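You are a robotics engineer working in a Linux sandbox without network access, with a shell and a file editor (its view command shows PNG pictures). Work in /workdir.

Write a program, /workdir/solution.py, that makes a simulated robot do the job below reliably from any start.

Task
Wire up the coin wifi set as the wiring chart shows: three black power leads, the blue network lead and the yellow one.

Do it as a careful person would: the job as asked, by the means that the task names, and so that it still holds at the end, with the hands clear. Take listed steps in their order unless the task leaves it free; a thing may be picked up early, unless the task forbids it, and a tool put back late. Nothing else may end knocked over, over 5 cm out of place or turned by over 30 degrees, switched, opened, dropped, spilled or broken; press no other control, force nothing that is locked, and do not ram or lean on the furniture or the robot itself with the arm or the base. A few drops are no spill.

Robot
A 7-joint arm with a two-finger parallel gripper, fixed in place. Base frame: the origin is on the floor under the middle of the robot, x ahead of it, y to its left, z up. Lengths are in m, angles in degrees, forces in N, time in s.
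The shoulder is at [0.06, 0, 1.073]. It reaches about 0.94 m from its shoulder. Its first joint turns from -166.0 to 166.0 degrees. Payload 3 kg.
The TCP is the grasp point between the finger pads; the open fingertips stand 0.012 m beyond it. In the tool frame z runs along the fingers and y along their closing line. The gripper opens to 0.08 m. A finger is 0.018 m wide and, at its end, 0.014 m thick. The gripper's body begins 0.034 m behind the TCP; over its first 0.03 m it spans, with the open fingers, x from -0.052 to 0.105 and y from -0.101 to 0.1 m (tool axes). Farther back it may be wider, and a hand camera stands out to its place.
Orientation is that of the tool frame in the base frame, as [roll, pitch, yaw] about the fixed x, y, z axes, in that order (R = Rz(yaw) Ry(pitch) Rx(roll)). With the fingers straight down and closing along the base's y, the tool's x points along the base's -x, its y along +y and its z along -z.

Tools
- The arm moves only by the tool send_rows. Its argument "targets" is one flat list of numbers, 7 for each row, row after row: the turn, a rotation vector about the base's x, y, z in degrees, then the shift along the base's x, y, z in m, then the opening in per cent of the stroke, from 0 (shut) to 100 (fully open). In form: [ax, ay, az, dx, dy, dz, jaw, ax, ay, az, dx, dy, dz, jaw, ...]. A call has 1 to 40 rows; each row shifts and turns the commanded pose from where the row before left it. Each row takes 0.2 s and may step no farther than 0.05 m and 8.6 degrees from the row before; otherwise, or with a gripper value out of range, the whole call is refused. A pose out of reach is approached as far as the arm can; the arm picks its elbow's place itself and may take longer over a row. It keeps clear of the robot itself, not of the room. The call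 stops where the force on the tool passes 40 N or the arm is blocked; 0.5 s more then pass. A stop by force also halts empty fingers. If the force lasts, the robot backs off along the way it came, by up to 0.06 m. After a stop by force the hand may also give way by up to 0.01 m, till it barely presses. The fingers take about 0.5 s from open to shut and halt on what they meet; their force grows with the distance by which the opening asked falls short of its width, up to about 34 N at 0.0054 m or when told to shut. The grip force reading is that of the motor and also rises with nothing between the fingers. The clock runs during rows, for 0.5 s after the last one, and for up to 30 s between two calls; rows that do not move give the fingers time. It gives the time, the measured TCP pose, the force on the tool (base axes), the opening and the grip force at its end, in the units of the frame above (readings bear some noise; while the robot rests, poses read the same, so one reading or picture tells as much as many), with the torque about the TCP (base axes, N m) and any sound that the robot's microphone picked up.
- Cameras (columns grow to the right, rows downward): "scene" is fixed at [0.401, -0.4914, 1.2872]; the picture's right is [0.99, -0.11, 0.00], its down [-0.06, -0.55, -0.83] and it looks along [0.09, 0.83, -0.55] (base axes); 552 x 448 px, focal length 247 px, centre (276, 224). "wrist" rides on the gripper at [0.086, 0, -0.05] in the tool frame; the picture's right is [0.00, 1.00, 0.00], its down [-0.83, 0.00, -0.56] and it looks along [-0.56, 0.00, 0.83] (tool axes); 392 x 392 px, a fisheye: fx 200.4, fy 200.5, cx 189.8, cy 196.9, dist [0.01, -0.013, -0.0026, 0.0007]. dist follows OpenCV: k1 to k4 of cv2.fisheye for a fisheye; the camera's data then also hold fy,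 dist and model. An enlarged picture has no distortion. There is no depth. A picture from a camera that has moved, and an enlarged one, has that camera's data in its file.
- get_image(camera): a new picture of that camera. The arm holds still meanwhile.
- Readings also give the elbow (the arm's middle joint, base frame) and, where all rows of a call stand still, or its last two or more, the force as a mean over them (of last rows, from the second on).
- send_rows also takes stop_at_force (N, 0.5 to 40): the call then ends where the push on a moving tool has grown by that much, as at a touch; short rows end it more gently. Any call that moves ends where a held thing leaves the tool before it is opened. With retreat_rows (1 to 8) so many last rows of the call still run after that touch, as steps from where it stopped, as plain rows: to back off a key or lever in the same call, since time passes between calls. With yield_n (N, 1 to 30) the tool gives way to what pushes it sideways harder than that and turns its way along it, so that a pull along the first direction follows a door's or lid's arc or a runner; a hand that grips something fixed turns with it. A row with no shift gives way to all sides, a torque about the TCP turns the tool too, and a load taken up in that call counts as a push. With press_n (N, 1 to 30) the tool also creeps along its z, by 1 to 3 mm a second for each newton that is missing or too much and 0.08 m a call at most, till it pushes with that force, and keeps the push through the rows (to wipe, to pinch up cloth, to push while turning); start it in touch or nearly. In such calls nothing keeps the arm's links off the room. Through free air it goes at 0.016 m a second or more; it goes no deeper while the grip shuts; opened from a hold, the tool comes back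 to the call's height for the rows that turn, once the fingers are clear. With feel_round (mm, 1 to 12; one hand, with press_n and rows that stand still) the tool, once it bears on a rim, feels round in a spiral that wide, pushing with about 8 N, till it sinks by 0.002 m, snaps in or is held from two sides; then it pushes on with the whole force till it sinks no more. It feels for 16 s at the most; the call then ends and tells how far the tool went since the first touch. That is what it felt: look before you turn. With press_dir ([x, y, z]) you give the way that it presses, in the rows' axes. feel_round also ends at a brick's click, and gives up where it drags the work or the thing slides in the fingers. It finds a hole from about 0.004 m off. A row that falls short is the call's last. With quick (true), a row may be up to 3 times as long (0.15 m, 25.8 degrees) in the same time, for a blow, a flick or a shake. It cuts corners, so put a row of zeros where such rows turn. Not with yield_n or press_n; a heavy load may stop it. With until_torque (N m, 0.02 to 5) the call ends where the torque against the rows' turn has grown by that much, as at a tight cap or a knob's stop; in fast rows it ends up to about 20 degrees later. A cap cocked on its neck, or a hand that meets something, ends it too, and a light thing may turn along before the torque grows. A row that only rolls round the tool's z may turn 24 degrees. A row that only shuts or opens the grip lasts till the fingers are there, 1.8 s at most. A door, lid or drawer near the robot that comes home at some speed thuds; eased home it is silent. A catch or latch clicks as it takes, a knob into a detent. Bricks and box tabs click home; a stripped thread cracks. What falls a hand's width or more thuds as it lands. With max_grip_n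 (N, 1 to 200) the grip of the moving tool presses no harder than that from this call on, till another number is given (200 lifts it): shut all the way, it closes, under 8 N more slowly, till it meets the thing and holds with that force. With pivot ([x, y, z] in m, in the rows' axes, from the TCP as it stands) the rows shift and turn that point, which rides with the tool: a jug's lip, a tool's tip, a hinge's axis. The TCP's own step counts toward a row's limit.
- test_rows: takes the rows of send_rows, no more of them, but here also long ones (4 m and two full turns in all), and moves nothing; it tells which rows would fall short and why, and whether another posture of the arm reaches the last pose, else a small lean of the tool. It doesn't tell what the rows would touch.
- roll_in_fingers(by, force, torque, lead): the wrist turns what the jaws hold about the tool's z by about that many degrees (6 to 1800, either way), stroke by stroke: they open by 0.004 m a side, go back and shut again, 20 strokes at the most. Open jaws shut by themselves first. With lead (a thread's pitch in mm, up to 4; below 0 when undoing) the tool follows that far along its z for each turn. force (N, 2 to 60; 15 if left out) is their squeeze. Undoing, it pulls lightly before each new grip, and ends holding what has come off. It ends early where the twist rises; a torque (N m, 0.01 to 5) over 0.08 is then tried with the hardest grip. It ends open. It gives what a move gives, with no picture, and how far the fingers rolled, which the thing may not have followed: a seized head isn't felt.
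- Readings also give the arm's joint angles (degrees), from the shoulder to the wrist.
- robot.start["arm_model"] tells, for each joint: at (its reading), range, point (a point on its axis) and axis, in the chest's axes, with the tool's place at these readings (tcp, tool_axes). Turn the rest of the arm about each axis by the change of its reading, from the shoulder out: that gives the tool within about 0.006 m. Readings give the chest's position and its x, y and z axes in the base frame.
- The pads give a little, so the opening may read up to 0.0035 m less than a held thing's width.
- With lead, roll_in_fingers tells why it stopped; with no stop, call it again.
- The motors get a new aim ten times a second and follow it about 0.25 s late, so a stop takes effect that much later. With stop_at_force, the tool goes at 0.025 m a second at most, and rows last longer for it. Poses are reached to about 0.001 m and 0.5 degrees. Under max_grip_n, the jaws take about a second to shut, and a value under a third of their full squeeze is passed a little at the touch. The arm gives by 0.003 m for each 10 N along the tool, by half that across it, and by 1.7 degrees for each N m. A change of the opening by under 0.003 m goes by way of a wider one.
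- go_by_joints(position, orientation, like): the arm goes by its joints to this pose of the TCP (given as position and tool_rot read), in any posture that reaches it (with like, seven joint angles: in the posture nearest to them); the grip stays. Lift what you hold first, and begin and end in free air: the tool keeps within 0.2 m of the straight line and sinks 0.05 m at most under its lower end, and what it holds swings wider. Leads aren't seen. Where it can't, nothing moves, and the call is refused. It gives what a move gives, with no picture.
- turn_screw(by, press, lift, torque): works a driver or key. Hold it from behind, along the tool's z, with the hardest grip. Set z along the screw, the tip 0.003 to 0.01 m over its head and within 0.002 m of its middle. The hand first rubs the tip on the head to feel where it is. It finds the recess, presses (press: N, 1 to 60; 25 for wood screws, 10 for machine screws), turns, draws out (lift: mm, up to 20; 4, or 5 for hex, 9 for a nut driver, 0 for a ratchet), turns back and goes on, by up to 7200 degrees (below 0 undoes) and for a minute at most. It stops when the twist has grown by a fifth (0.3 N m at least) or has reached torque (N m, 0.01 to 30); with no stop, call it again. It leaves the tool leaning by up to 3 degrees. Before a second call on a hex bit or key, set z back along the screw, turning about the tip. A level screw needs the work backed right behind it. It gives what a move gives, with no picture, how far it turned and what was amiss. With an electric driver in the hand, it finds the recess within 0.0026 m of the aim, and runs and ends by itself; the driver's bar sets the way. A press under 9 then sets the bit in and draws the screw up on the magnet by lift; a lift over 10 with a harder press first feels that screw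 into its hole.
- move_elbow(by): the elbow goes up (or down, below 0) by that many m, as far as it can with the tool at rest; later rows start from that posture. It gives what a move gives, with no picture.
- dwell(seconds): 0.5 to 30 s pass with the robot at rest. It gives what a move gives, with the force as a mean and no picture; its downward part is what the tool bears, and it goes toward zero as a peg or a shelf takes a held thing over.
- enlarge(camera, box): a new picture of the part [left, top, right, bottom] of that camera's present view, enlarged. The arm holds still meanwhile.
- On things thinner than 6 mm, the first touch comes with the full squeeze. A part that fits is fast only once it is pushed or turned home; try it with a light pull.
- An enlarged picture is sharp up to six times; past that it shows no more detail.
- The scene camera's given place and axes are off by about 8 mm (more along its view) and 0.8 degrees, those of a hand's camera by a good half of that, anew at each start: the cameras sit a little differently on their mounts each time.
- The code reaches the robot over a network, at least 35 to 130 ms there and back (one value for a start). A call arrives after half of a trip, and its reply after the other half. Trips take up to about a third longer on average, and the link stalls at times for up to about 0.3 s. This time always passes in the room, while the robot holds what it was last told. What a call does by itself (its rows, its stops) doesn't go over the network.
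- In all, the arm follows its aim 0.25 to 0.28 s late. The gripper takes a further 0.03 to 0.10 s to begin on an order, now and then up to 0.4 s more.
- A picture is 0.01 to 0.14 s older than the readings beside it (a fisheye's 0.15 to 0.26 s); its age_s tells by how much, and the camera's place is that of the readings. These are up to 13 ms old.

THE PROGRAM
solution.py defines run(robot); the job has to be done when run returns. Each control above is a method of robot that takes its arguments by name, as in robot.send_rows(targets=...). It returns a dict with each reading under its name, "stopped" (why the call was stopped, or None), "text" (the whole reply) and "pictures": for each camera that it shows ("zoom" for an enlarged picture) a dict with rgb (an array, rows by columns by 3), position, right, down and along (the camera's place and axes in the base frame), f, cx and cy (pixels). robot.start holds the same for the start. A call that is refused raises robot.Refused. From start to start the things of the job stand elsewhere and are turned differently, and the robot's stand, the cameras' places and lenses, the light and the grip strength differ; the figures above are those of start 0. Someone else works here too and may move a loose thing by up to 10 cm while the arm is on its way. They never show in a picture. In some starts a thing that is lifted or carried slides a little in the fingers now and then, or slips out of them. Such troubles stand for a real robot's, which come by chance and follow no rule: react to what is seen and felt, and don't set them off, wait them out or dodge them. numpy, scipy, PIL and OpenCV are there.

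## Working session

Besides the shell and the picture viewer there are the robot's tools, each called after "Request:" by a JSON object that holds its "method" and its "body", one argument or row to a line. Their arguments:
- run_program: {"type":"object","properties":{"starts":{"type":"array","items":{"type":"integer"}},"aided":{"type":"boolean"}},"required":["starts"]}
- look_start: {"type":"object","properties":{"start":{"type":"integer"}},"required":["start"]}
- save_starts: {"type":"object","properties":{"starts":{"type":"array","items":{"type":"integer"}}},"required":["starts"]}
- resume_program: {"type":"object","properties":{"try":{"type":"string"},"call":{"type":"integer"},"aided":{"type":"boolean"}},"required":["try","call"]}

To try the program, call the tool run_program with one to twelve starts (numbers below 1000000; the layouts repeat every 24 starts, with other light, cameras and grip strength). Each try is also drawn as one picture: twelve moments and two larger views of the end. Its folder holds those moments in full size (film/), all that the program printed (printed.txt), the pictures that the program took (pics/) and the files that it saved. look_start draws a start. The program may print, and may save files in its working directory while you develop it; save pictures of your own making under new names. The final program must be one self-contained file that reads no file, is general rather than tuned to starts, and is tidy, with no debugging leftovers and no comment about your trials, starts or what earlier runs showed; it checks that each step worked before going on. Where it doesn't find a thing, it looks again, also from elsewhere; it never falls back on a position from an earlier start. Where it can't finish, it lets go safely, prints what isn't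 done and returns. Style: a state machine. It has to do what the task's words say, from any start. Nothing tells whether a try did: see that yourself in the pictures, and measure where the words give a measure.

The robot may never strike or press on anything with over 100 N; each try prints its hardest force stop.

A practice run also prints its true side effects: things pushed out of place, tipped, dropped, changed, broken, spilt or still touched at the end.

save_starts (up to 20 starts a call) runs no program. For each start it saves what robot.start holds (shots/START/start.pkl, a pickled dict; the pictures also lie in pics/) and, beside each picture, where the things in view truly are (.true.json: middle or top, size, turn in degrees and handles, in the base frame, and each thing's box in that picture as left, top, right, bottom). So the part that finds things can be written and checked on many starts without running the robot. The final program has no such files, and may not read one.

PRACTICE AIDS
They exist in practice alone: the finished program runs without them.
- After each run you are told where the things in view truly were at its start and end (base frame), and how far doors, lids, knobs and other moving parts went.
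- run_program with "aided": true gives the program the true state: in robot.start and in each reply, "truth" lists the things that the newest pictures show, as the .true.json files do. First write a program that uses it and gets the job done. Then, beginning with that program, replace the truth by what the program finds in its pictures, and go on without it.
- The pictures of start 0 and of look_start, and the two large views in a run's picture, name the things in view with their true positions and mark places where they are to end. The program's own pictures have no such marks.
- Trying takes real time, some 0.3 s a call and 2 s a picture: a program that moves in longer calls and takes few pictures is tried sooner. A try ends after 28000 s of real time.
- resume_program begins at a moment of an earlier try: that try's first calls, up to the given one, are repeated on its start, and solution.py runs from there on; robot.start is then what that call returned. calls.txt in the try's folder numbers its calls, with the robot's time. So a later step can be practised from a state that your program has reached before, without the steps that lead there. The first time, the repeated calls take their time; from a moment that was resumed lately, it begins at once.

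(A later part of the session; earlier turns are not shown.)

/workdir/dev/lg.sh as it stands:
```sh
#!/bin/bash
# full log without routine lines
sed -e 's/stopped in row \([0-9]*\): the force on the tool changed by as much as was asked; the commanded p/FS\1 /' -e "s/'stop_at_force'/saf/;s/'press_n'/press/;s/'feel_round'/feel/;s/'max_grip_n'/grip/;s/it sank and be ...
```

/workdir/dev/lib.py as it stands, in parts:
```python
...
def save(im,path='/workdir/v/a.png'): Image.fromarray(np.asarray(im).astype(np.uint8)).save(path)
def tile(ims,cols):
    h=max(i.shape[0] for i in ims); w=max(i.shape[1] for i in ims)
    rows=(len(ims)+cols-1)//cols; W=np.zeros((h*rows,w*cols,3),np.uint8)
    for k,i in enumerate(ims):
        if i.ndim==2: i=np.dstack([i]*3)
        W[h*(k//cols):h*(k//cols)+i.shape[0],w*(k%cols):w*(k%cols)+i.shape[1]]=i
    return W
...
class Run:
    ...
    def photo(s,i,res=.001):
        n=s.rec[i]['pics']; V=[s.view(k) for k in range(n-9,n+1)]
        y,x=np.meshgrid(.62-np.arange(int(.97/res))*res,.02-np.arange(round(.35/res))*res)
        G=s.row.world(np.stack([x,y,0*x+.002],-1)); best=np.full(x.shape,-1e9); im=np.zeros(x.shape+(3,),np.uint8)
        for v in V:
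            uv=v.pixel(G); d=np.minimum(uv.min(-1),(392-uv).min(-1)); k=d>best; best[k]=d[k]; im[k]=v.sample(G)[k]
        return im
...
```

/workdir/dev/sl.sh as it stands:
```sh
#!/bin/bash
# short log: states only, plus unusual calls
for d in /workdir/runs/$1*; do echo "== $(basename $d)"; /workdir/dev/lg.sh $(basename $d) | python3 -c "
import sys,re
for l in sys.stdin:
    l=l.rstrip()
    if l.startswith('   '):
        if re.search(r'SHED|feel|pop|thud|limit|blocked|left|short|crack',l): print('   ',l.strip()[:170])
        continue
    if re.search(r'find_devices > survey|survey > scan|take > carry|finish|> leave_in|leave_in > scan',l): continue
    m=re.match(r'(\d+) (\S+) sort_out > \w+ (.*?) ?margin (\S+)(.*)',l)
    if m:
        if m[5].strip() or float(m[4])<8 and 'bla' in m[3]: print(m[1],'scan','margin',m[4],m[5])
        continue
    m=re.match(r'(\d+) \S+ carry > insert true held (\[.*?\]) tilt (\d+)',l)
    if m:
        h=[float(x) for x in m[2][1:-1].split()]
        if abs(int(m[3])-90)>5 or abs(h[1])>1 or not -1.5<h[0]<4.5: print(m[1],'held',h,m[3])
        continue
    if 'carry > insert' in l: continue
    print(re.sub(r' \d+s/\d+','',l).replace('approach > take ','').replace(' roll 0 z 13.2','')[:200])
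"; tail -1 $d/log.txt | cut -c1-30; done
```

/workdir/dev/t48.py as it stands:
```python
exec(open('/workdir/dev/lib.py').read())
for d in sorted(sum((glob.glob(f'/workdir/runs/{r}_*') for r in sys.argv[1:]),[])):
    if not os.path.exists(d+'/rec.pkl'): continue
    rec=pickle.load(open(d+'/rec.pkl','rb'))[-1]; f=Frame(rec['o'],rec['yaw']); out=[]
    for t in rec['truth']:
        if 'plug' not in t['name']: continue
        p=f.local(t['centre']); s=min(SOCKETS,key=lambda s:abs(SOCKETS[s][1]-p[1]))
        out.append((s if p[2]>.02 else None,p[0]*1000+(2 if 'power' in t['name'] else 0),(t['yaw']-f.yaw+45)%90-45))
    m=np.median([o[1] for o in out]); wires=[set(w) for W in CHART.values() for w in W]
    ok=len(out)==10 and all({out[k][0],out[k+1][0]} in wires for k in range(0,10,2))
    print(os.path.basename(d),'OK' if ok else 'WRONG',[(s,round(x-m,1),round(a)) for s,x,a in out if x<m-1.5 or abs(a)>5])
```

```bash
cd /workdir; dev/sl.sh 049_start274; dev/sl.sh 049_start298; cat dev/t18.py; cat dev/lib.py
```

```text
== 049_start274
48 bla(-275,107,-67|0.76) -> hub 5 V cost 0.0  roll 0 z 13.6
88 uncover > approach
92 yel(-95,32,58|1.03) -> None cost 1.5  roll -4 z 15.5
    SHED 1 [-99.2  31.2 120.2] [58.3  0.  -0.1]
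107 take > hoist gap 0.0142 held [ 2.2  0.  -9.2]
114 hoist > lay_aside landing yel(-245,-390,-90|0.00)
    115 send {saf: 5} [-244.3   -9.4  107.4] F [-0.3 -0.3 -0.6] 0.0141  thud, thud, thud
116 lay_aside > put_down at [-244.1   43.8   39.3] [89.9  0.1  0.3]
    119 send {} [-244.4   45.3   74.8] F [ 0.6 -0.6  1. ] 0.0241  thud, thud
120 put_down > scan at [-244.4   45.3   74.7] [89.9  0.1  0.3]
133 scan margin 14.7  RAISED [([-250.3, -38.8, -734.3], 90), ([-90.4, 316.2, -734.3], 90), ([-359.2, -6.2, -729.3], 72), ([-325.9, -12.6, -734.3], 90)] MISSING
137 bla(-207,109,-90|0.75) -> timer 5 V cost 0.0  roll 0 z 13.6
174 scan margin 14.7  RAISED [([-250.3, -38.8, -734.3], 90), ([-90.4, 316.2, -734.3], 90), ([-359.2, -6.2, -729.3], 72), ([-325.9, -12.6, -734.3], 90)] MISSING
178 bla(-55,122,-76|0.83) -> modem 9 V cost 2.6  roll 8 z 16.8
188 take > hoist gap 0.0104 held [  1.   0. -11.]
195 hoist > carry landing bla(-130,0,-89|-2.29)
225 scan margin 14.7  RAISED [([-250.3, -38.8, -734.3], 90), ([-90.4, 316.2, -734.3], 90), ([-359.2, -6.2, -729.3], 72), ([-325.9, -12.6, -734.3], 90)] MISSING
229 bla(-75,21,-78|0.84) -> hub 9 V cost 2.1  roll 4 z 17.2
    SHED 1 [-100.    23.6  119.7] [-77.8  -0.3   0.2]
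253 held [4.0, -0.2, -10.8] 84
    255 send {press: 18, feel: 4} [-16.9 174.3  37.8] F [ 0.4 -0.2 -0.4] 0.0108 stopped in row 10: sank  snap
273 scan margin 14.7  RAISED [([-250.3, -38.8, -734.3], 90), ([-90.4, 316.2, -734.3], 90), ([-359.2, -6.2, -729.3], 72), ([-325.9, -12.6, -734.3], 90)] MISSING
273 choose > scan
286 scan margin 14.7  RAISED [([-250.3, -38.8, -734.3], 90), ([-90.4, 316.2, -734.3], 90), ([-359.2, -6.2, -729.3], 72), ([-325.9, -12.6, -734.3], 90)] MISSING
290 blu(-84,133,-93|1.01) -> modem LAN cost 1.8  roll 4 z 16.4
    SHED 1 [-101.1  136.5  120.6] [-84.6  -0.   -0.1]
    314 send {press: 18, feel: 4} [-14.  389.2  37.5] F [-1.9 -0.4 -0.2] 0.0143 stopped in row 10: sank  snap
333 scan margin 14.7  RAISED [([-250.3, -38.8, -734.3], 90), ([-90.4, 316.2, -734.3], 90), ([-359.2, -6.2, -729.3], 72), ([-325.9, -12.6, -734.3], 90)] MISSING
333 choose > scan
346 scan margin 14.7  RAISED [([-250.3, -38.8, -734.3], 90), ([-90.4, 316.2, -734.3], 90), ([-359.2, -6.2, -729.3], 72), ([-325.9, -12.6, -734.3], 90)] MISSING
350 blu(-206,215,-100|0.92) -> timer NET IN cost 0.3  roll 0 z 13.6
    SHED 1 [-205.   218.5  120.7] [-71.5  -0.    0.6]
395 scan margin 14.7  RAISED [([-250.3, -38.8, -734.3], 90), ([-90.4, 316.2, -734.3], 90), ([-359.2, -6.2, -729.3], 72), ([-325.9, -12.6, -734.3], 90)] MISSING
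395 choose > scan
408 scan margin 14.7  RAISED [([-250.3, -38.8, -734.3], 90), ([-90.4, 316.2, -734.3], 90), ([-359.2, -6.2, -729.3], 72), ([-325.9, -12.6, -734.3], 90)] MISSING
408 choose > scan
421 scan margin 14.7  RAISED [([-250.3, -38.8, -734.3], 90), ([-90.4, 316.2, -734.3], 90), ([-359.2, -6.2, -729.3], 72), ([-325.9, -12.6, -734.3], 90)] MISSING
421 520s/552 finish > None 
== 049_start298
49 bla(-275,107,-67|0.79) -> hub 5 V cost 0.0  roll 0 z 13.6
88 uncover > approach
92 yel(-94,32,58|1.03) -> None cost 1.5  roll -4 z 15.5
    SHED 1 [-100.4   32.   119.7] [58.4 -0.1  0.1]
105 take > hoist gap 0.0141 held [ 2.1  0.  -9.4]
112 hoist > lay_aside landing yel(-245,-390,-90|0.00)
114 lay_aside > put_down at [-245.3   42.5   35.6] [90.4 -0.  -0.2]
    117 send {} [-245.1   43.2   74. ] F [-0.  -0.3  0.2] 0.0242  thud
    118 send {grip: 200} [-245.    43.3   73.9] F [ 0.6 -0.6  0. ] 0.0799  thud, thud, thud, thud
118 put_down > scan at [-245.    43.3   73.9] [90.4 -0.  -0.2]
132 scan margin 15.3  SIDE [[-289.4, -259.4], [-474.7, -188.6]] RAISED [([-406.9, -386.6, -734.7], 90), ([-530.5, -101.6, -715.7], 3), ([-289.4, -259.4, -733.7], 90), ([-474.7, -188.6, -732.7], 90)] MISSING
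136 bla(-210,112,-86|0.81) -> timer 5 V cost 0.0  roll 0 z 13.6
172 scan margin 15.3  SIDE [[-289.4, -259.4], [-474.7, -188.6]] RAISED [([-406.9, -386.6, -734.7], 90), ([-530.5, -101.6, -715.7], 2), ([-289.4, -259.4, -733.7], 90), ([-474.7, -188.6, -732.7], 90)] MISSING
176 bla(-55,122,-76|0.87) -> modem 9 V cost 2.6  roll 8 z 16.8
186 take > hoist gap 0.0104 held [  1.5   0.  -11.6]
193 hoist > carry landing bla(-130,0,-89|-2.27)
223 scan margin 15.3  SIDE [[-289.4, -259.4], [-474.7, -188.6]] RAISED [([-406.9, -386.6, -734.7], 90), ([-532.6, -102.3, -715.7], 1), ([-289.4, -259.4, -733.7], 90), ([-474.7, -188.6, -732.7], 90)] MISSING
227 bla(-197,92,-104|0.81) -> hub 9 V cost 0.0  roll 0 z 13.6
    SHED 1 [-195.1   92.8  121.1] [-87.7  -0.1   0. ]
    251 send {press: 18, feel: 4} [-15.5 176.   33.9] F [ 2.1  0.8 -0.6] 0.0107 stopped in row 10: sank  snap
270 scan margin 15.3  SIDE [[-289.4, -259.4], [-474.7, -188.6]] RAISED [([-406.9, -386.6, -734.7], 90), ([-531.9, -101.6, -715.7], 2), ([-289.4, -259.4, -733.7], 90), ([-474.7, -188.6, -732.7], 90)] MISSING
270 choose > scan
283 scan margin 15.3  SIDE [[-289.4, -259.4], [-474.7, -188.6]] RAISED [([-406.9, -386.6, -734.7], 90), ([-532.6, -100.9, -715.7], 5), ([-289.4, -259.4, -733.7], 90), ([-474.7, -188.6, -732.7], 90)] MISSING
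287 blu(-94,118,-97|1.02) -> modem LAN cost 1.5  roll 4 z 15.5
    SHED 1 [-100.6  120.8  121. ] [-86.4  -0.    0.1]
    311 send {press: 18, feel: 4} [-14.5 391.   35.7] F [-1.2 -0.6  0.7] 0.0143 stopped in row 10: sank  snap
330 scan > check_socket ['hub 5 V']
    339 send {press: 18, feel: 4} [-18.2 276.3  33.4] F [-1.2  0.6 -0.2] 0.0107 stopped in row 10: sank
339 check_socket > try_hold
357 scan margin 15.3  SIDE [[-289.4, -259.4], [-474.7, -188.6]] RAISED [([-406.9, -386.6, -734.7], 90), ([-532.6, -102.3, -715.7], 1), ([-289.4, -259.4, -733.7], 90), ([-474.7, -188.6, -732.7], 89)] MISSING
357 choose > scan
370 scan margin 15.3  SIDE [[-289.4, -259.4], [-474.7, -188.6]] RAISED [([-406.9, -386.6, -734.7], 90), ([-533.3, -101.6, -715.7], 2), ([-289.4, -259.4, -733.7], 90), ([-474.7, -188.6, -732.7], 89)] MISSING
374 blu(-196,214,-90|0.94) -> timer NET IN cost 0.0  roll 0 z 13.6
    SHED 1 [-196.   217.2  120.9] [-71.9   0.2   0.1]
416 scan margin 15.3  SIDE [[-289.4, -259.4], [-474.7, -188.6]] RAISED [([-406.9, -386.6, -734.7], 90), ([-532.6, -102.3, -715.7], 4), ([-289.4, -259.4, -733.7], 90), ([-474.7, -188.6, -732.7], 87)] MISSING
416 choose > scan
429 scan margin 15.3  SIDE [[-289.4, -259.4], [-474.7, -188.6]] RAISED [([-406.9, -386.6, -734.7], 90), ([-534.0, -102.3, -715.7], 4), ([-289.4, -259.4, -733.7], 90), ([-474.7, -188.6, -732.7], 88)] MISSING
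429 choose > scan
442 scan margin 15.3  FALSE ['bla(-17,-475,-2|0.35)'] SIDE [[-289.4, -259.4], [-474.7, -188.6]] RAISED [([-406.9, -386.6, -734.7], 90), ([-532.6, -102.3, -715.7], 1), ([-289.4, -259.4, -733.7], 90), ([-474.7, -188.6, -732.7], 90)] MISSING
446 approach > scan bla(-17,-475,-2|0.35) -> hub 24 V cost 0.0  roll 0 z 13.6
460 scan margin 15.3  SIDE [[-289.4, -259.4], [-474.7, -188.6]] RAISED [([-406.9, -386.6, -734.7], 90), ([-533.3, -103.0, -715.7], 5), ([-289.4, -259.4, -733.7], 90), ([-474.7, -188.6, -733.7], 90)] MISSING
460 choose > scan
473 scan margin 15.3  SIDE [[-289.4, -259.4], [-474.7, -188.6]] RAISED [([-406.9, -386.6, -734.7], 90), ([-533.3, -101.6, -715.7], 2), ([-289.4, -259.4, -733.7], 90), ([-474.7, -188.6, -732.7], 90)] MISSING
473 choose > scan
486 scan margin 15.3  FALSE ['bla(-17,-475,-3|0.33)'] SIDE [[-289.4, -259.4], [-474.7, -188.6]] RAISED [([-406.9, -386.6, -734.7], 90), ([-534.0, -100.9, -715.7], 5), ([-289.4, -259.4, -733.7], 90), ([-474.7, -188.6, -732.7], 90)] MISSING
490 approach > scan bla(-17,-475,-3|0.33) -> hub 24 V cost 4.4  roll 0 z 13.6
504 scan margin 15.3  SIDE [[-289.4, -259.4], [-474.7, -188.6]] RAISED [([-406.9, -386.6, -734.7], 90), ([-533.3, -101.6, -715.7], 3), ([-289.4, -259.4, -733.7], 90), ([-474.7, -188.6, -733.7], 90)] MISSING
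504 choose > scan
517 scan margin 15.3  SIDE [[-289.4, -259.4], [-474.7, -188.6]] RAISED [([-406.9, -386.6, -734.7], 90), ([-534.0, -102.3, -715.7], 1), ([-289.4, -259.4, -733.7], 90), ([-474.7, -188.6, -732.7], 90)] MISSING
517 choose > scan
530 scan margin 15.3  FALSE ['bla(-17,-475,-4|0.32)'] SIDE [[-289.4, -259.4], [-474.7, -188.6]] RAISED [([-406.9, -386.6, -734.7], 90), ([-534.0, -102.3, -715.7], 3), ([-289.4, -259.4, -733.7], 90), ([-474.7, -188.6, -732.7], 90)] MISSING
534 approach > scan bla(-17,-475,-4|0.32) -> hub 24 V cost 8.6  roll 0 z 13.6
548 scan margin 15.3  SIDE [[-290.1, -260.1], [-474.7, -188.6]] RAISED [([-406.9, -386.6, -734.7], 90), ([-533.3, -103.0, -715.7], 5), ([-290.1, -260.1, -733.7], 90), ([-474.7, -188.6, -733.7], 90)] MISSING
548 choose > scan
561 scan margin 15.3  SIDE [[-290.1, -260.1], [-474.7, -188.6]] RAISED [([-406.9, -386.6, -734.7], 90), ([-534.0, -102.3, -715.7], 4), ([-290.1, -260.1, -733.7], 90), ([-474.7, -188.6, -732.7], 89)] MISSING
561 choose > scan
574 scan margin 15.3  FALSE ['bla(-17,-475,-5|0.33)'] SIDE [[-290.1, -260.1], [-474.7, -188.6]] RAISED [([-406.9, -386.6, -734.7], 90), ([-533.3, -103.0, -715.7], 3), ([-290.1, -260.1, -733.7], 90), ([-474.7, -188.6, -732.7], 90)] MISSING
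578 approach > scan bla(-17,-475,-5|0.33) -> hub 24 V cost 14.8  roll 0 z 16.6
592 scan margin 15.3  SIDE [[-290.1, -260.1], [-474.7, -188.6]] RAISED [([-406.9, -386.6, -734.7], 90), ([-534.0, -103.7, -715.7], 5), ([-290.1, -260.1, -733.7], 90), ([-474.7, -188.6, -732.7], 89)] MISSING
592 choose > scan
605 scan margin 15.3  SIDE [[-290.1, -260.1], [-474.7, -188.6]] RAISED [([-406.9, -386.6, -734.7], 90), ([-534.7, -103.0, -715.7], 2), ([-290.1, -260.1, -733.7], 90), ([-474.7, -188.6, -732.7], 89)] MISSING
605 choose > scan
618 scan margin 15.3  FALSE ['bla(-17,-475,-5|0.31)'] SIDE [[-290.1, -260.1], [-474.7, -188.6]] RAISED [([-406.9, -386.6, -734.7], 90), ([-534.7, -103.0, -715.7], 3), ([-290.1, -260.1, -733.7], 90), ([-474.7, -188.6, -732.7], 87)] MISSING
622 pinch > choose bla(-17,-475,-5|0.31) s 18 at [ -59.8 -478.5] gap 0.0339
622 choose > scan
636 scan margin 15.3  SIDE [[-290.1, -260.1], [-474.7, -188.6]] RAISED [([-406.9, -386.6, -734.7], 90), ([-536.2, -103.0, -715.7], 5), ([-290.1, -260.1, -733.7], 90), ([-474.7, -188.6, -732.7], 87)] MISSING
636 choose > scan
649 scan margin 15.3  FALSE ['bla(-17,-475,-4|0.32)'] SIDE [[-290.1, -260.1], [-474.7, -188.6]] RAISED [([-406.9, -386.6, -734.7], 90), ([-534.7, -103.0, -715.7], 3), ([-290.1, -260.1, -733.7], 90), ([-474.7, -188.6, -732.7], 87)] MISSING
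653 pinch > choose bla(-17,-475,-4|0.32) s 42 at [ -82.3 -476.9] gap 0.0339
653 choose > scan
667 scan margin 15.3  SIDE [[-290.1, -260.1], [-474.7, -188.6]] RAISED [([-406.9, -386.6, -734.7], 90), ([-535.4, -103.7, -715.7], 3), ([-290.1, -260.1, -733.7], 90), ([-474.7, -188.6, -732.7], 89)] MISSING
667 choose > scan
680 scan margin 15.3  SIDE [[-290.1, -260.1], [-474.7, -188.6]] RAISED [([-406.9, -386.6, -734.7], 90), ([-535.4, -103.7, -715.7], 3), ([-290.1, -260.1, -733.7], 90), ([-474.7, -188.6, -732.7], 87)] MISSING
680 756s/1342 finish > None 
exec(open('/workdir/dev/lib.py').read())
r=Run(sys.argv[1]); ims=[]; a=sys.argv[2:]
calls=[x['call'] for x in r.rec]
if not a: a=calls
elif '-' in a[0]: lo,hi=map(int,a[0].split('-')); a=[c for c in calls if lo<=c<=hi]
for c in a:
    i=calls.index(int(c)); im=r.photo(i,.001 if len(a)<7 else .0015).copy(); cv2.putText(im,str(c),(5,20),0,.6,(255,0,0),2); ims.append(im)
save(tile(ims,1 if len(ims)<3 else 2 if len(ims)<7 else 3))
import glob, json, os, pickle, sys, time
from PIL import Image
for _f in sorted(glob.glob('/workdir/src/*.py')):
    exec(compile(open(_f).read(), _f, 'exec'))
def loadpic(path):
    path=path.replace('.png','')
    d=json.load(open(path+'.json')); d['rgb']=np.array(Image.open(path+'.png').convert('RGB')); return d
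def load(path,mount=None): return View(loadpic(path),mount)
def save(im,path='/workdir/v/a.png'): Image.fromarray(np.asarray(im).astype(np.uint8)).save(path)
def tile(ims,cols):
    h=max(i.shape[0] for i in ims); w=max(i.shape[1] for i in ims)
    rows=(len(ims)+cols-1)//cols; W=np.zeros((h*rows,w*cols,3),np.uint8)
    for k,i in enumerate(ims):
        if i.ndim==2: i=np.dstack([i]*3)
        W[h*(k//cols):h*(k//cols)+i.shape[0],w*(k%cols):w*(k%cols)+i.shape[1]]=i
    return W
np.set_printoptions(precision=4,suppress=True,linewidth=170)
class Run:
    def __init__(s,name):
        s.dir=sorted(glob.glob(f'/workdir/runs/{name}*'))[-1]; s.rec=pickle.load(open(s.dir+'/rec.pkl','rb'))
        s.files=[f for f in sorted(glob.glob(s.dir+'/pics/*.png'),key=lambda f:int(os.path.basename(f).split('_')[0])) if not os.path.basename(f).startswith('000')]
        r=s.rec[0]; s.row=Frame(r['o'],r['yaw']); s.mount=r['mount']
    def view(s,k): return load(s.files[k-1],s.mount)
    def sheet(s,i):
        n=s.rec[i]['pics']; return Sheet([s.view(k) for k in range(n-9,n+1)],s.row,(-.31,-.42),(0.005,.68),.0006)
    def plugged(s,i): return {k:seated(c,k) for k,c in s.rec[i]['plugged'].items()}
    def loose(s,i,sh):
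        L=[]
        for c,n in dict(black=6,blue=2,yellow=2).items():
            t=[p for p in s.plugged(i).values() if p.colour==c]
            if len(t)<n: L+=find_plugs(sh,c,n-len(t),t)
        return L
    def photo(s,i,res=.001):
        n=s.rec[i]['pics']; V=[s.view(k) for k in range(n-9,n+1)]
        y,x=np.meshgrid(.62-np.arange(int(.97/res))*res,.02-np.arange(round(.35/res))*res)
        G=s.row.world(np.stack([x,y,0*x+.002],-1)); best=np.full(x.shape,-1e9); im=np.zeros(x.shape+(3,),np.uint8)
        for v in V:
            uv=v.pixel(G); d=np.minimum(uv.min(-1),(392-uv).min(-1)); k=d>best; best[k]=d[k]; im[k]=v.sample(G)[k]
        return im
def pl(p): return p and f"{p.colour[:3]}({p.p[0]*1000:.0f},{p.p[1]*1000:.0f},{p.yaw:.0f}|{p.score:.2f})"
def show(sh):
    im=np.full(sh.shape+(3,),255.)
    for lay,c in ((sh.metal,(255,0,255)),(sh.ink['black'],(0,0,0)),(sh.ink['blue'],(0,80,255)),(sh.ink['yellow'],(230,180,0))):
        im=im*(1-lay[...,None])+lay[...,None]*c
    im[sh.seen==0]=(200,255,200)
    return np.ascontiguousarray(im.astype(np.uint8))
def draw(sh,P,im):
    for p in P:
        for part in p.parts():
            k=(sh.flat(part)-sh.lo)/sh.res
            cv2.polylines(im,[cv2.convexHull(np.round(k[:,::-1]*8).astype(np.int32))],True,(255,0,0),1,cv2.LINE_AA,3)
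    return im
import ctypes
_c = ctypes.CDLL('libc.so.6'); _c.mallopt(-3, 32 << 20); _c.mallopt(-1, 1 << 30); cv2.setNumThreads(1)
```

```bash
cd /workdir; for s in 106 202 226 250; do dev/sl.sh 049_start$s | head -14; done; python3 dev/t48.py 049
```

```text
== 049_start106
49 bla(-275,107,-67|0.77) -> hub 5 V cost 0.0  roll 0 z 13.6
83 uncover > approach
87 yel(-95,32,58|1.02) -> None cost 1.5  roll -4 z 15.5
    SHED 1 [-99.6  31.6 120.1] [58. -0.  0.]
102 take > hoist gap 0.0143 held [ 2.3  0.  -9.4]
109 hoist > lay_aside landing yel(-245,-390,-90|0.00)
111 lay_aside > put_down at [-245.    41.7   35.1] [90.1  0.1  0.1]
115 put_down > scan at [-245.2   41.8   74.8] [90.2  0.1  0.1]
128 scan margin 25.0  SIDE [[-246.2, 34.7], [-238.4, -285.6]]
128 uncover > approach
132 yel(-238,-284,-66|0.70) -> None cost 0.0  roll 0 z 13.6
142 take > hoist gap 0.0115 held [ 1.5  0.  -7.8]
148 hoist > lay_down landing yel(-115,-315,-90|0.00)
== 049_start202
49 bla(-275,106,-67|0.80) -> hub 5 V cost 0.0  roll 0 z 13.6
84 uncover > approach
88 yel(-94,32,59|1.03) -> None cost 1.5  roll -4 z 15.5
    SHED 1 [-99.8  31.3 120.3] [58.7 -0.1  0. ]
102 take > hoist gap 0.0141 held [  1.6   0.  -10.1]
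109 hoist > lay_aside landing yel(-245,-390,-90|0.00)
111 lay_aside > put_down at [-244.7   41.    34.4] [89.7 -0.1  0.2]
115 put_down > scan at [-244.8   41.9   73.4] [89.8 -0.1  0.2]
128 uncover > approach
132 yel(-252,-300,-69|0.89) -> None cost 4.0  roll 0 z 16.6
    SHED 1 [-255.5 -293.9  119.3] [-68.7   0.3   0.4]
146 take > hoist gap 0.0139 held [  6.    0.  -10.9]
153 hoist > lay_aside landing yel(-185,-390,-89|0.00)
== 049_start226
48 bla(-275,107,-67|0.78) -> hub 5 V cost 0.0  roll 0 z 13.6
    69 send {press: 18, feel: 4} [-16.3 274.4  34. ] F [-0.4  0.3 -0.5] 0.0103 stopped in row 10: sank  snap
88 uncover > approach
92 yel(-95,32,58|1.02) -> None cost 1.5  roll -4 z 15.5
    SHED 1 [-100.5   31.1  119.1] [58.7  0.3  0.2]
105 take > hoist gap 0.0139 held [ 1.6  0.  -9.1]
112 hoist > lay_aside landing yel(-245,-390,-90|0.00)
114 lay_aside > put_down at [-242.7   42.2   36.1] [90.3 -0.2  0. ]
118 put_down > scan at [-243.7   41.3   74.6] [90.3 -0.2  0. ]
131 scan margin 25.0  SIDE [[-245.5, 37.6], [-236.2, -282.7]]
131 uncover > approach
135 yel(-237,-280,-65|0.78) -> None cost 0.0  roll 0 z 13.6
    SHED 1 [-238.  -275.4  119.6] [-65.3   0.4   0.2]
== 049_start250
48 bla(-275,107,-67|0.78) -> hub 5 V cost 0.0  roll 0 z 13.6
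84 uncover > approach
88 yel(-94,32,58|1.03) -> None cost 1.5  roll -4 z 15.5
    SHED 1 [-99.8  31.7 119.5] [58.5 -0.1  0.4]
102 take > hoist gap 0.0139 held [ 2.5  0.  -9.4]
109 hoist > lay_aside landing yel(-245,-390,-90|0.00)
111 lay_aside > put_down at [-244.9   41.    35.6] [90.  -0.1 -0.3]
115 put_down > scan at [-244.    43.    72.9] [89.9 -0.1 -0.3]
128 scan margin 25.0  SIDE [[-246.3, 36.3]]
128 uncover > approach
132 yel(-249,-290,-67|0.86) -> None cost 2.2  roll 0 z 16.6
    SHED 1 [-247.9 -288.3  119.9] [-66.9   0.2   0.2]
147 take > hoist gap 0.0141 held [  2.1   0.  -10.2]
049_start106 OK []
049_start202 OK []
049_start226 OK [('aerial 24 V', np.float64(-2.1), -3)]
049_start250 OK [('hub 24 V', np.float64(-0.8), 6)]
049_start274 WRONG [(None, np.float64(-237.0), 33), (None, np.float64(-77.1), 20), (None, np.float64(-347.8), -9), (None, np.float64(-314.6), 44)]
049_start298 WRONG [(None, np.float64(-392.7), -18), (None, np.float64(-521.3), -2), (None, np.float64(-278.0), 17), (None, np.float64(-462.5), 32)]
```

```bash
cd /workdir; cat > dev/t90.py <<'E'
exec(open('/workdir/dev/lib.py').read())
ims=[]
for n in sys.argv[1:]:
    r=Run(n)
    for i in (1,2,3,4):
        im=r.photo(i,.0013)[:,240:].copy(); cv2.putText(im,n[4:]+' '+str(r.rec[i]['call']),(5,255),0,.5,(255,0,0),2); ims.append(im)
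save(tile(ims,4))
E
python3 dev/t90.py 049_start106 049_start202 049_start226 049_start250 049_start274; grep -n "TABLE_EDGE =\|CABLE_LENGTH =\|PLUG_LENGTH =" src/*.py
```

```text
src/e_sheet.py:5:TABLE_EDGE = -0.30      # the table's front edge in the row frame
src/f_cables.py:5:CABLE_LENGTH = {"black": 0.555, "blue": 0.535, "yellow": 0.358}      # from boot to boot
src/f_cables.py:6:PLUG_LENGTH = 0.048
```

View /workdir/v/a.png

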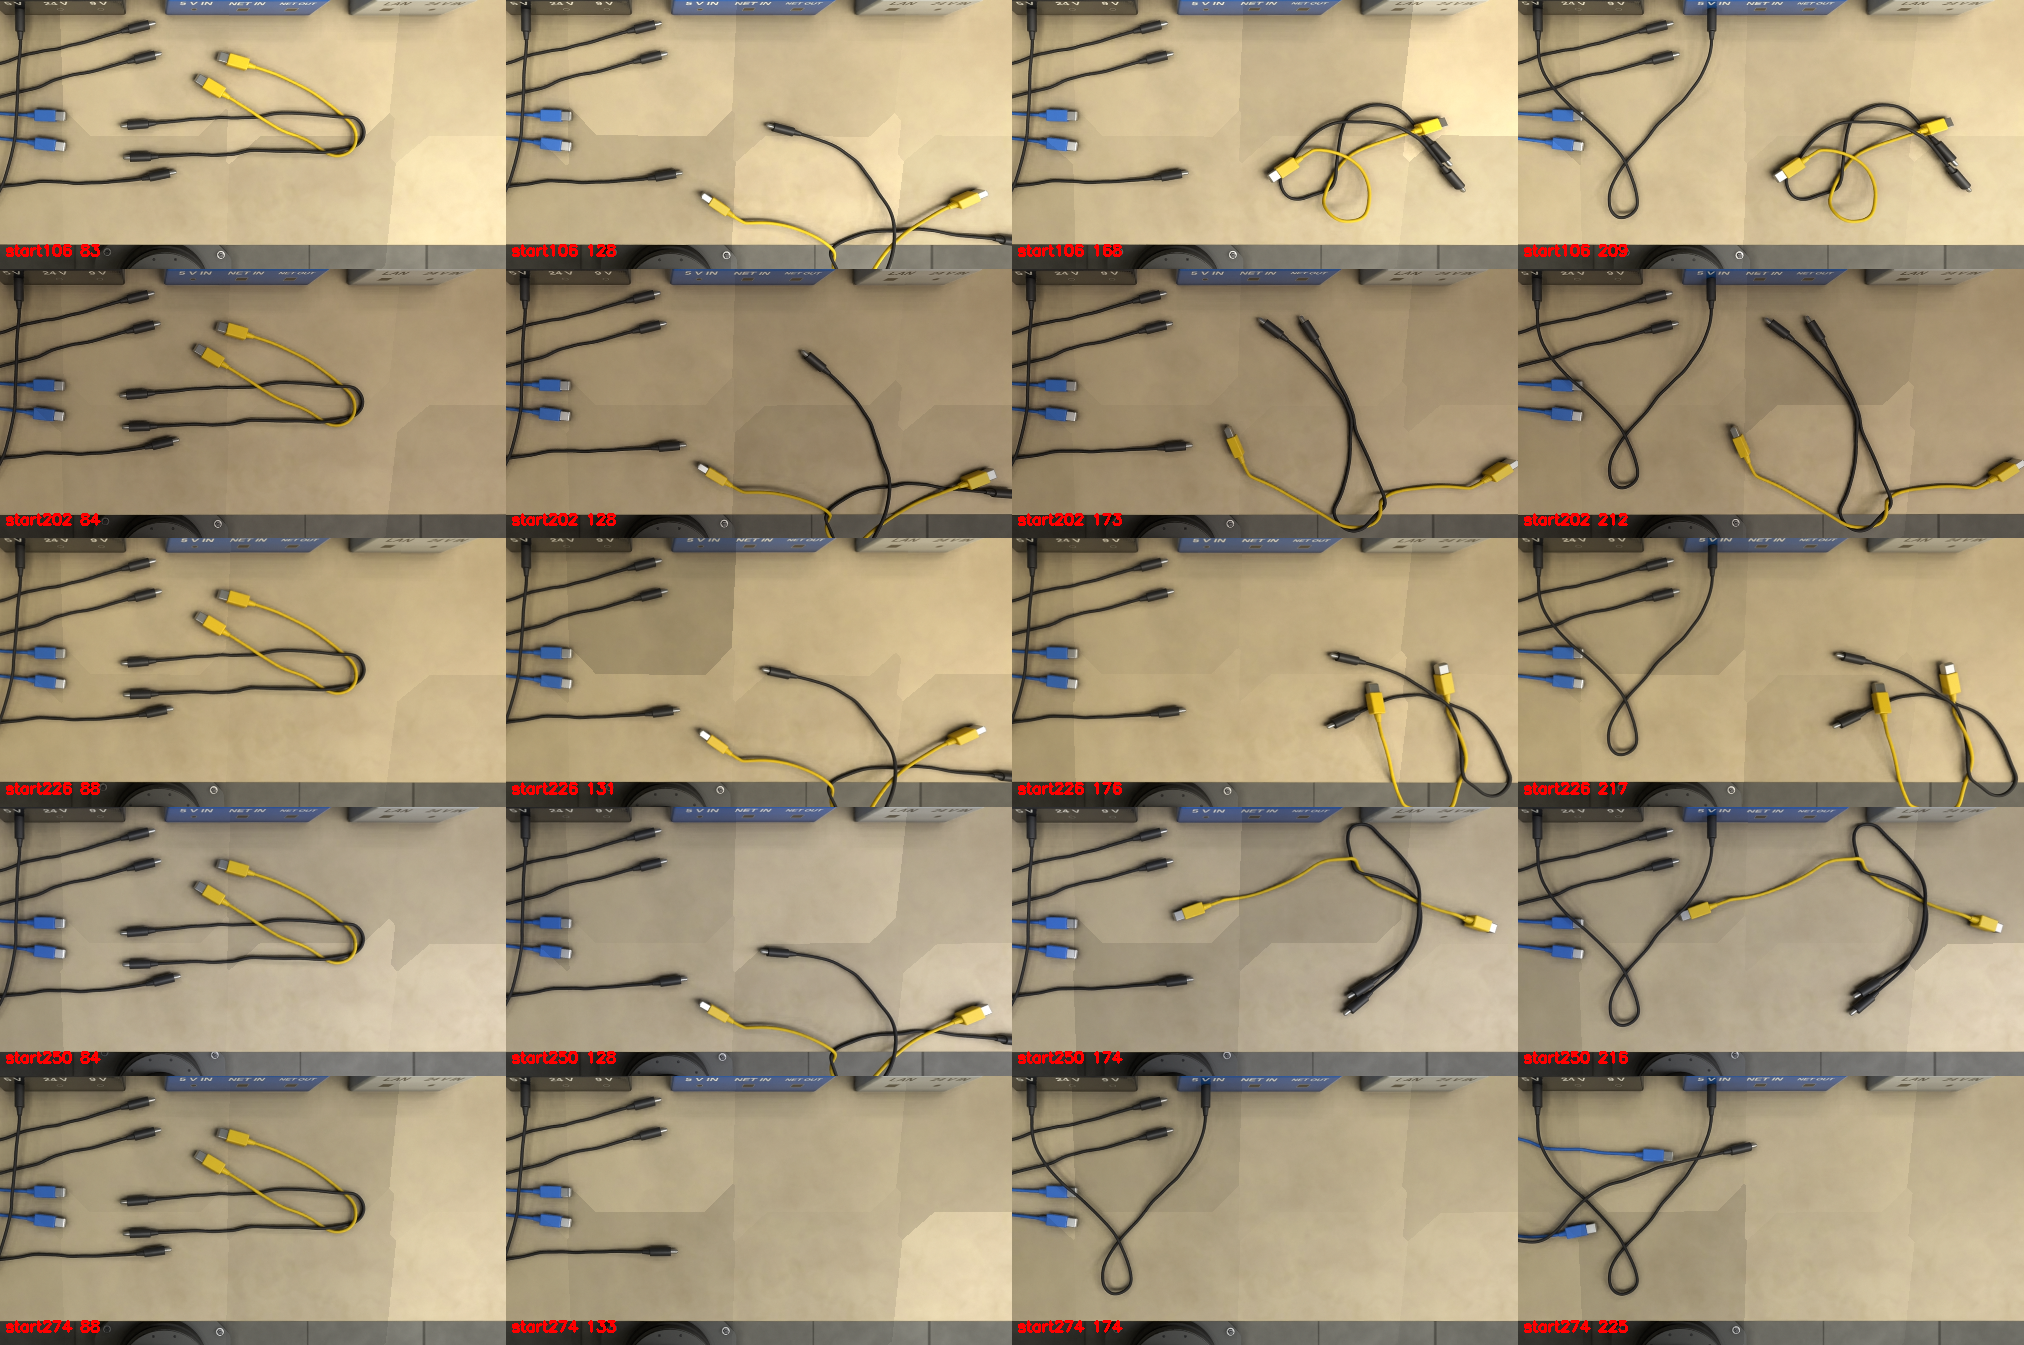

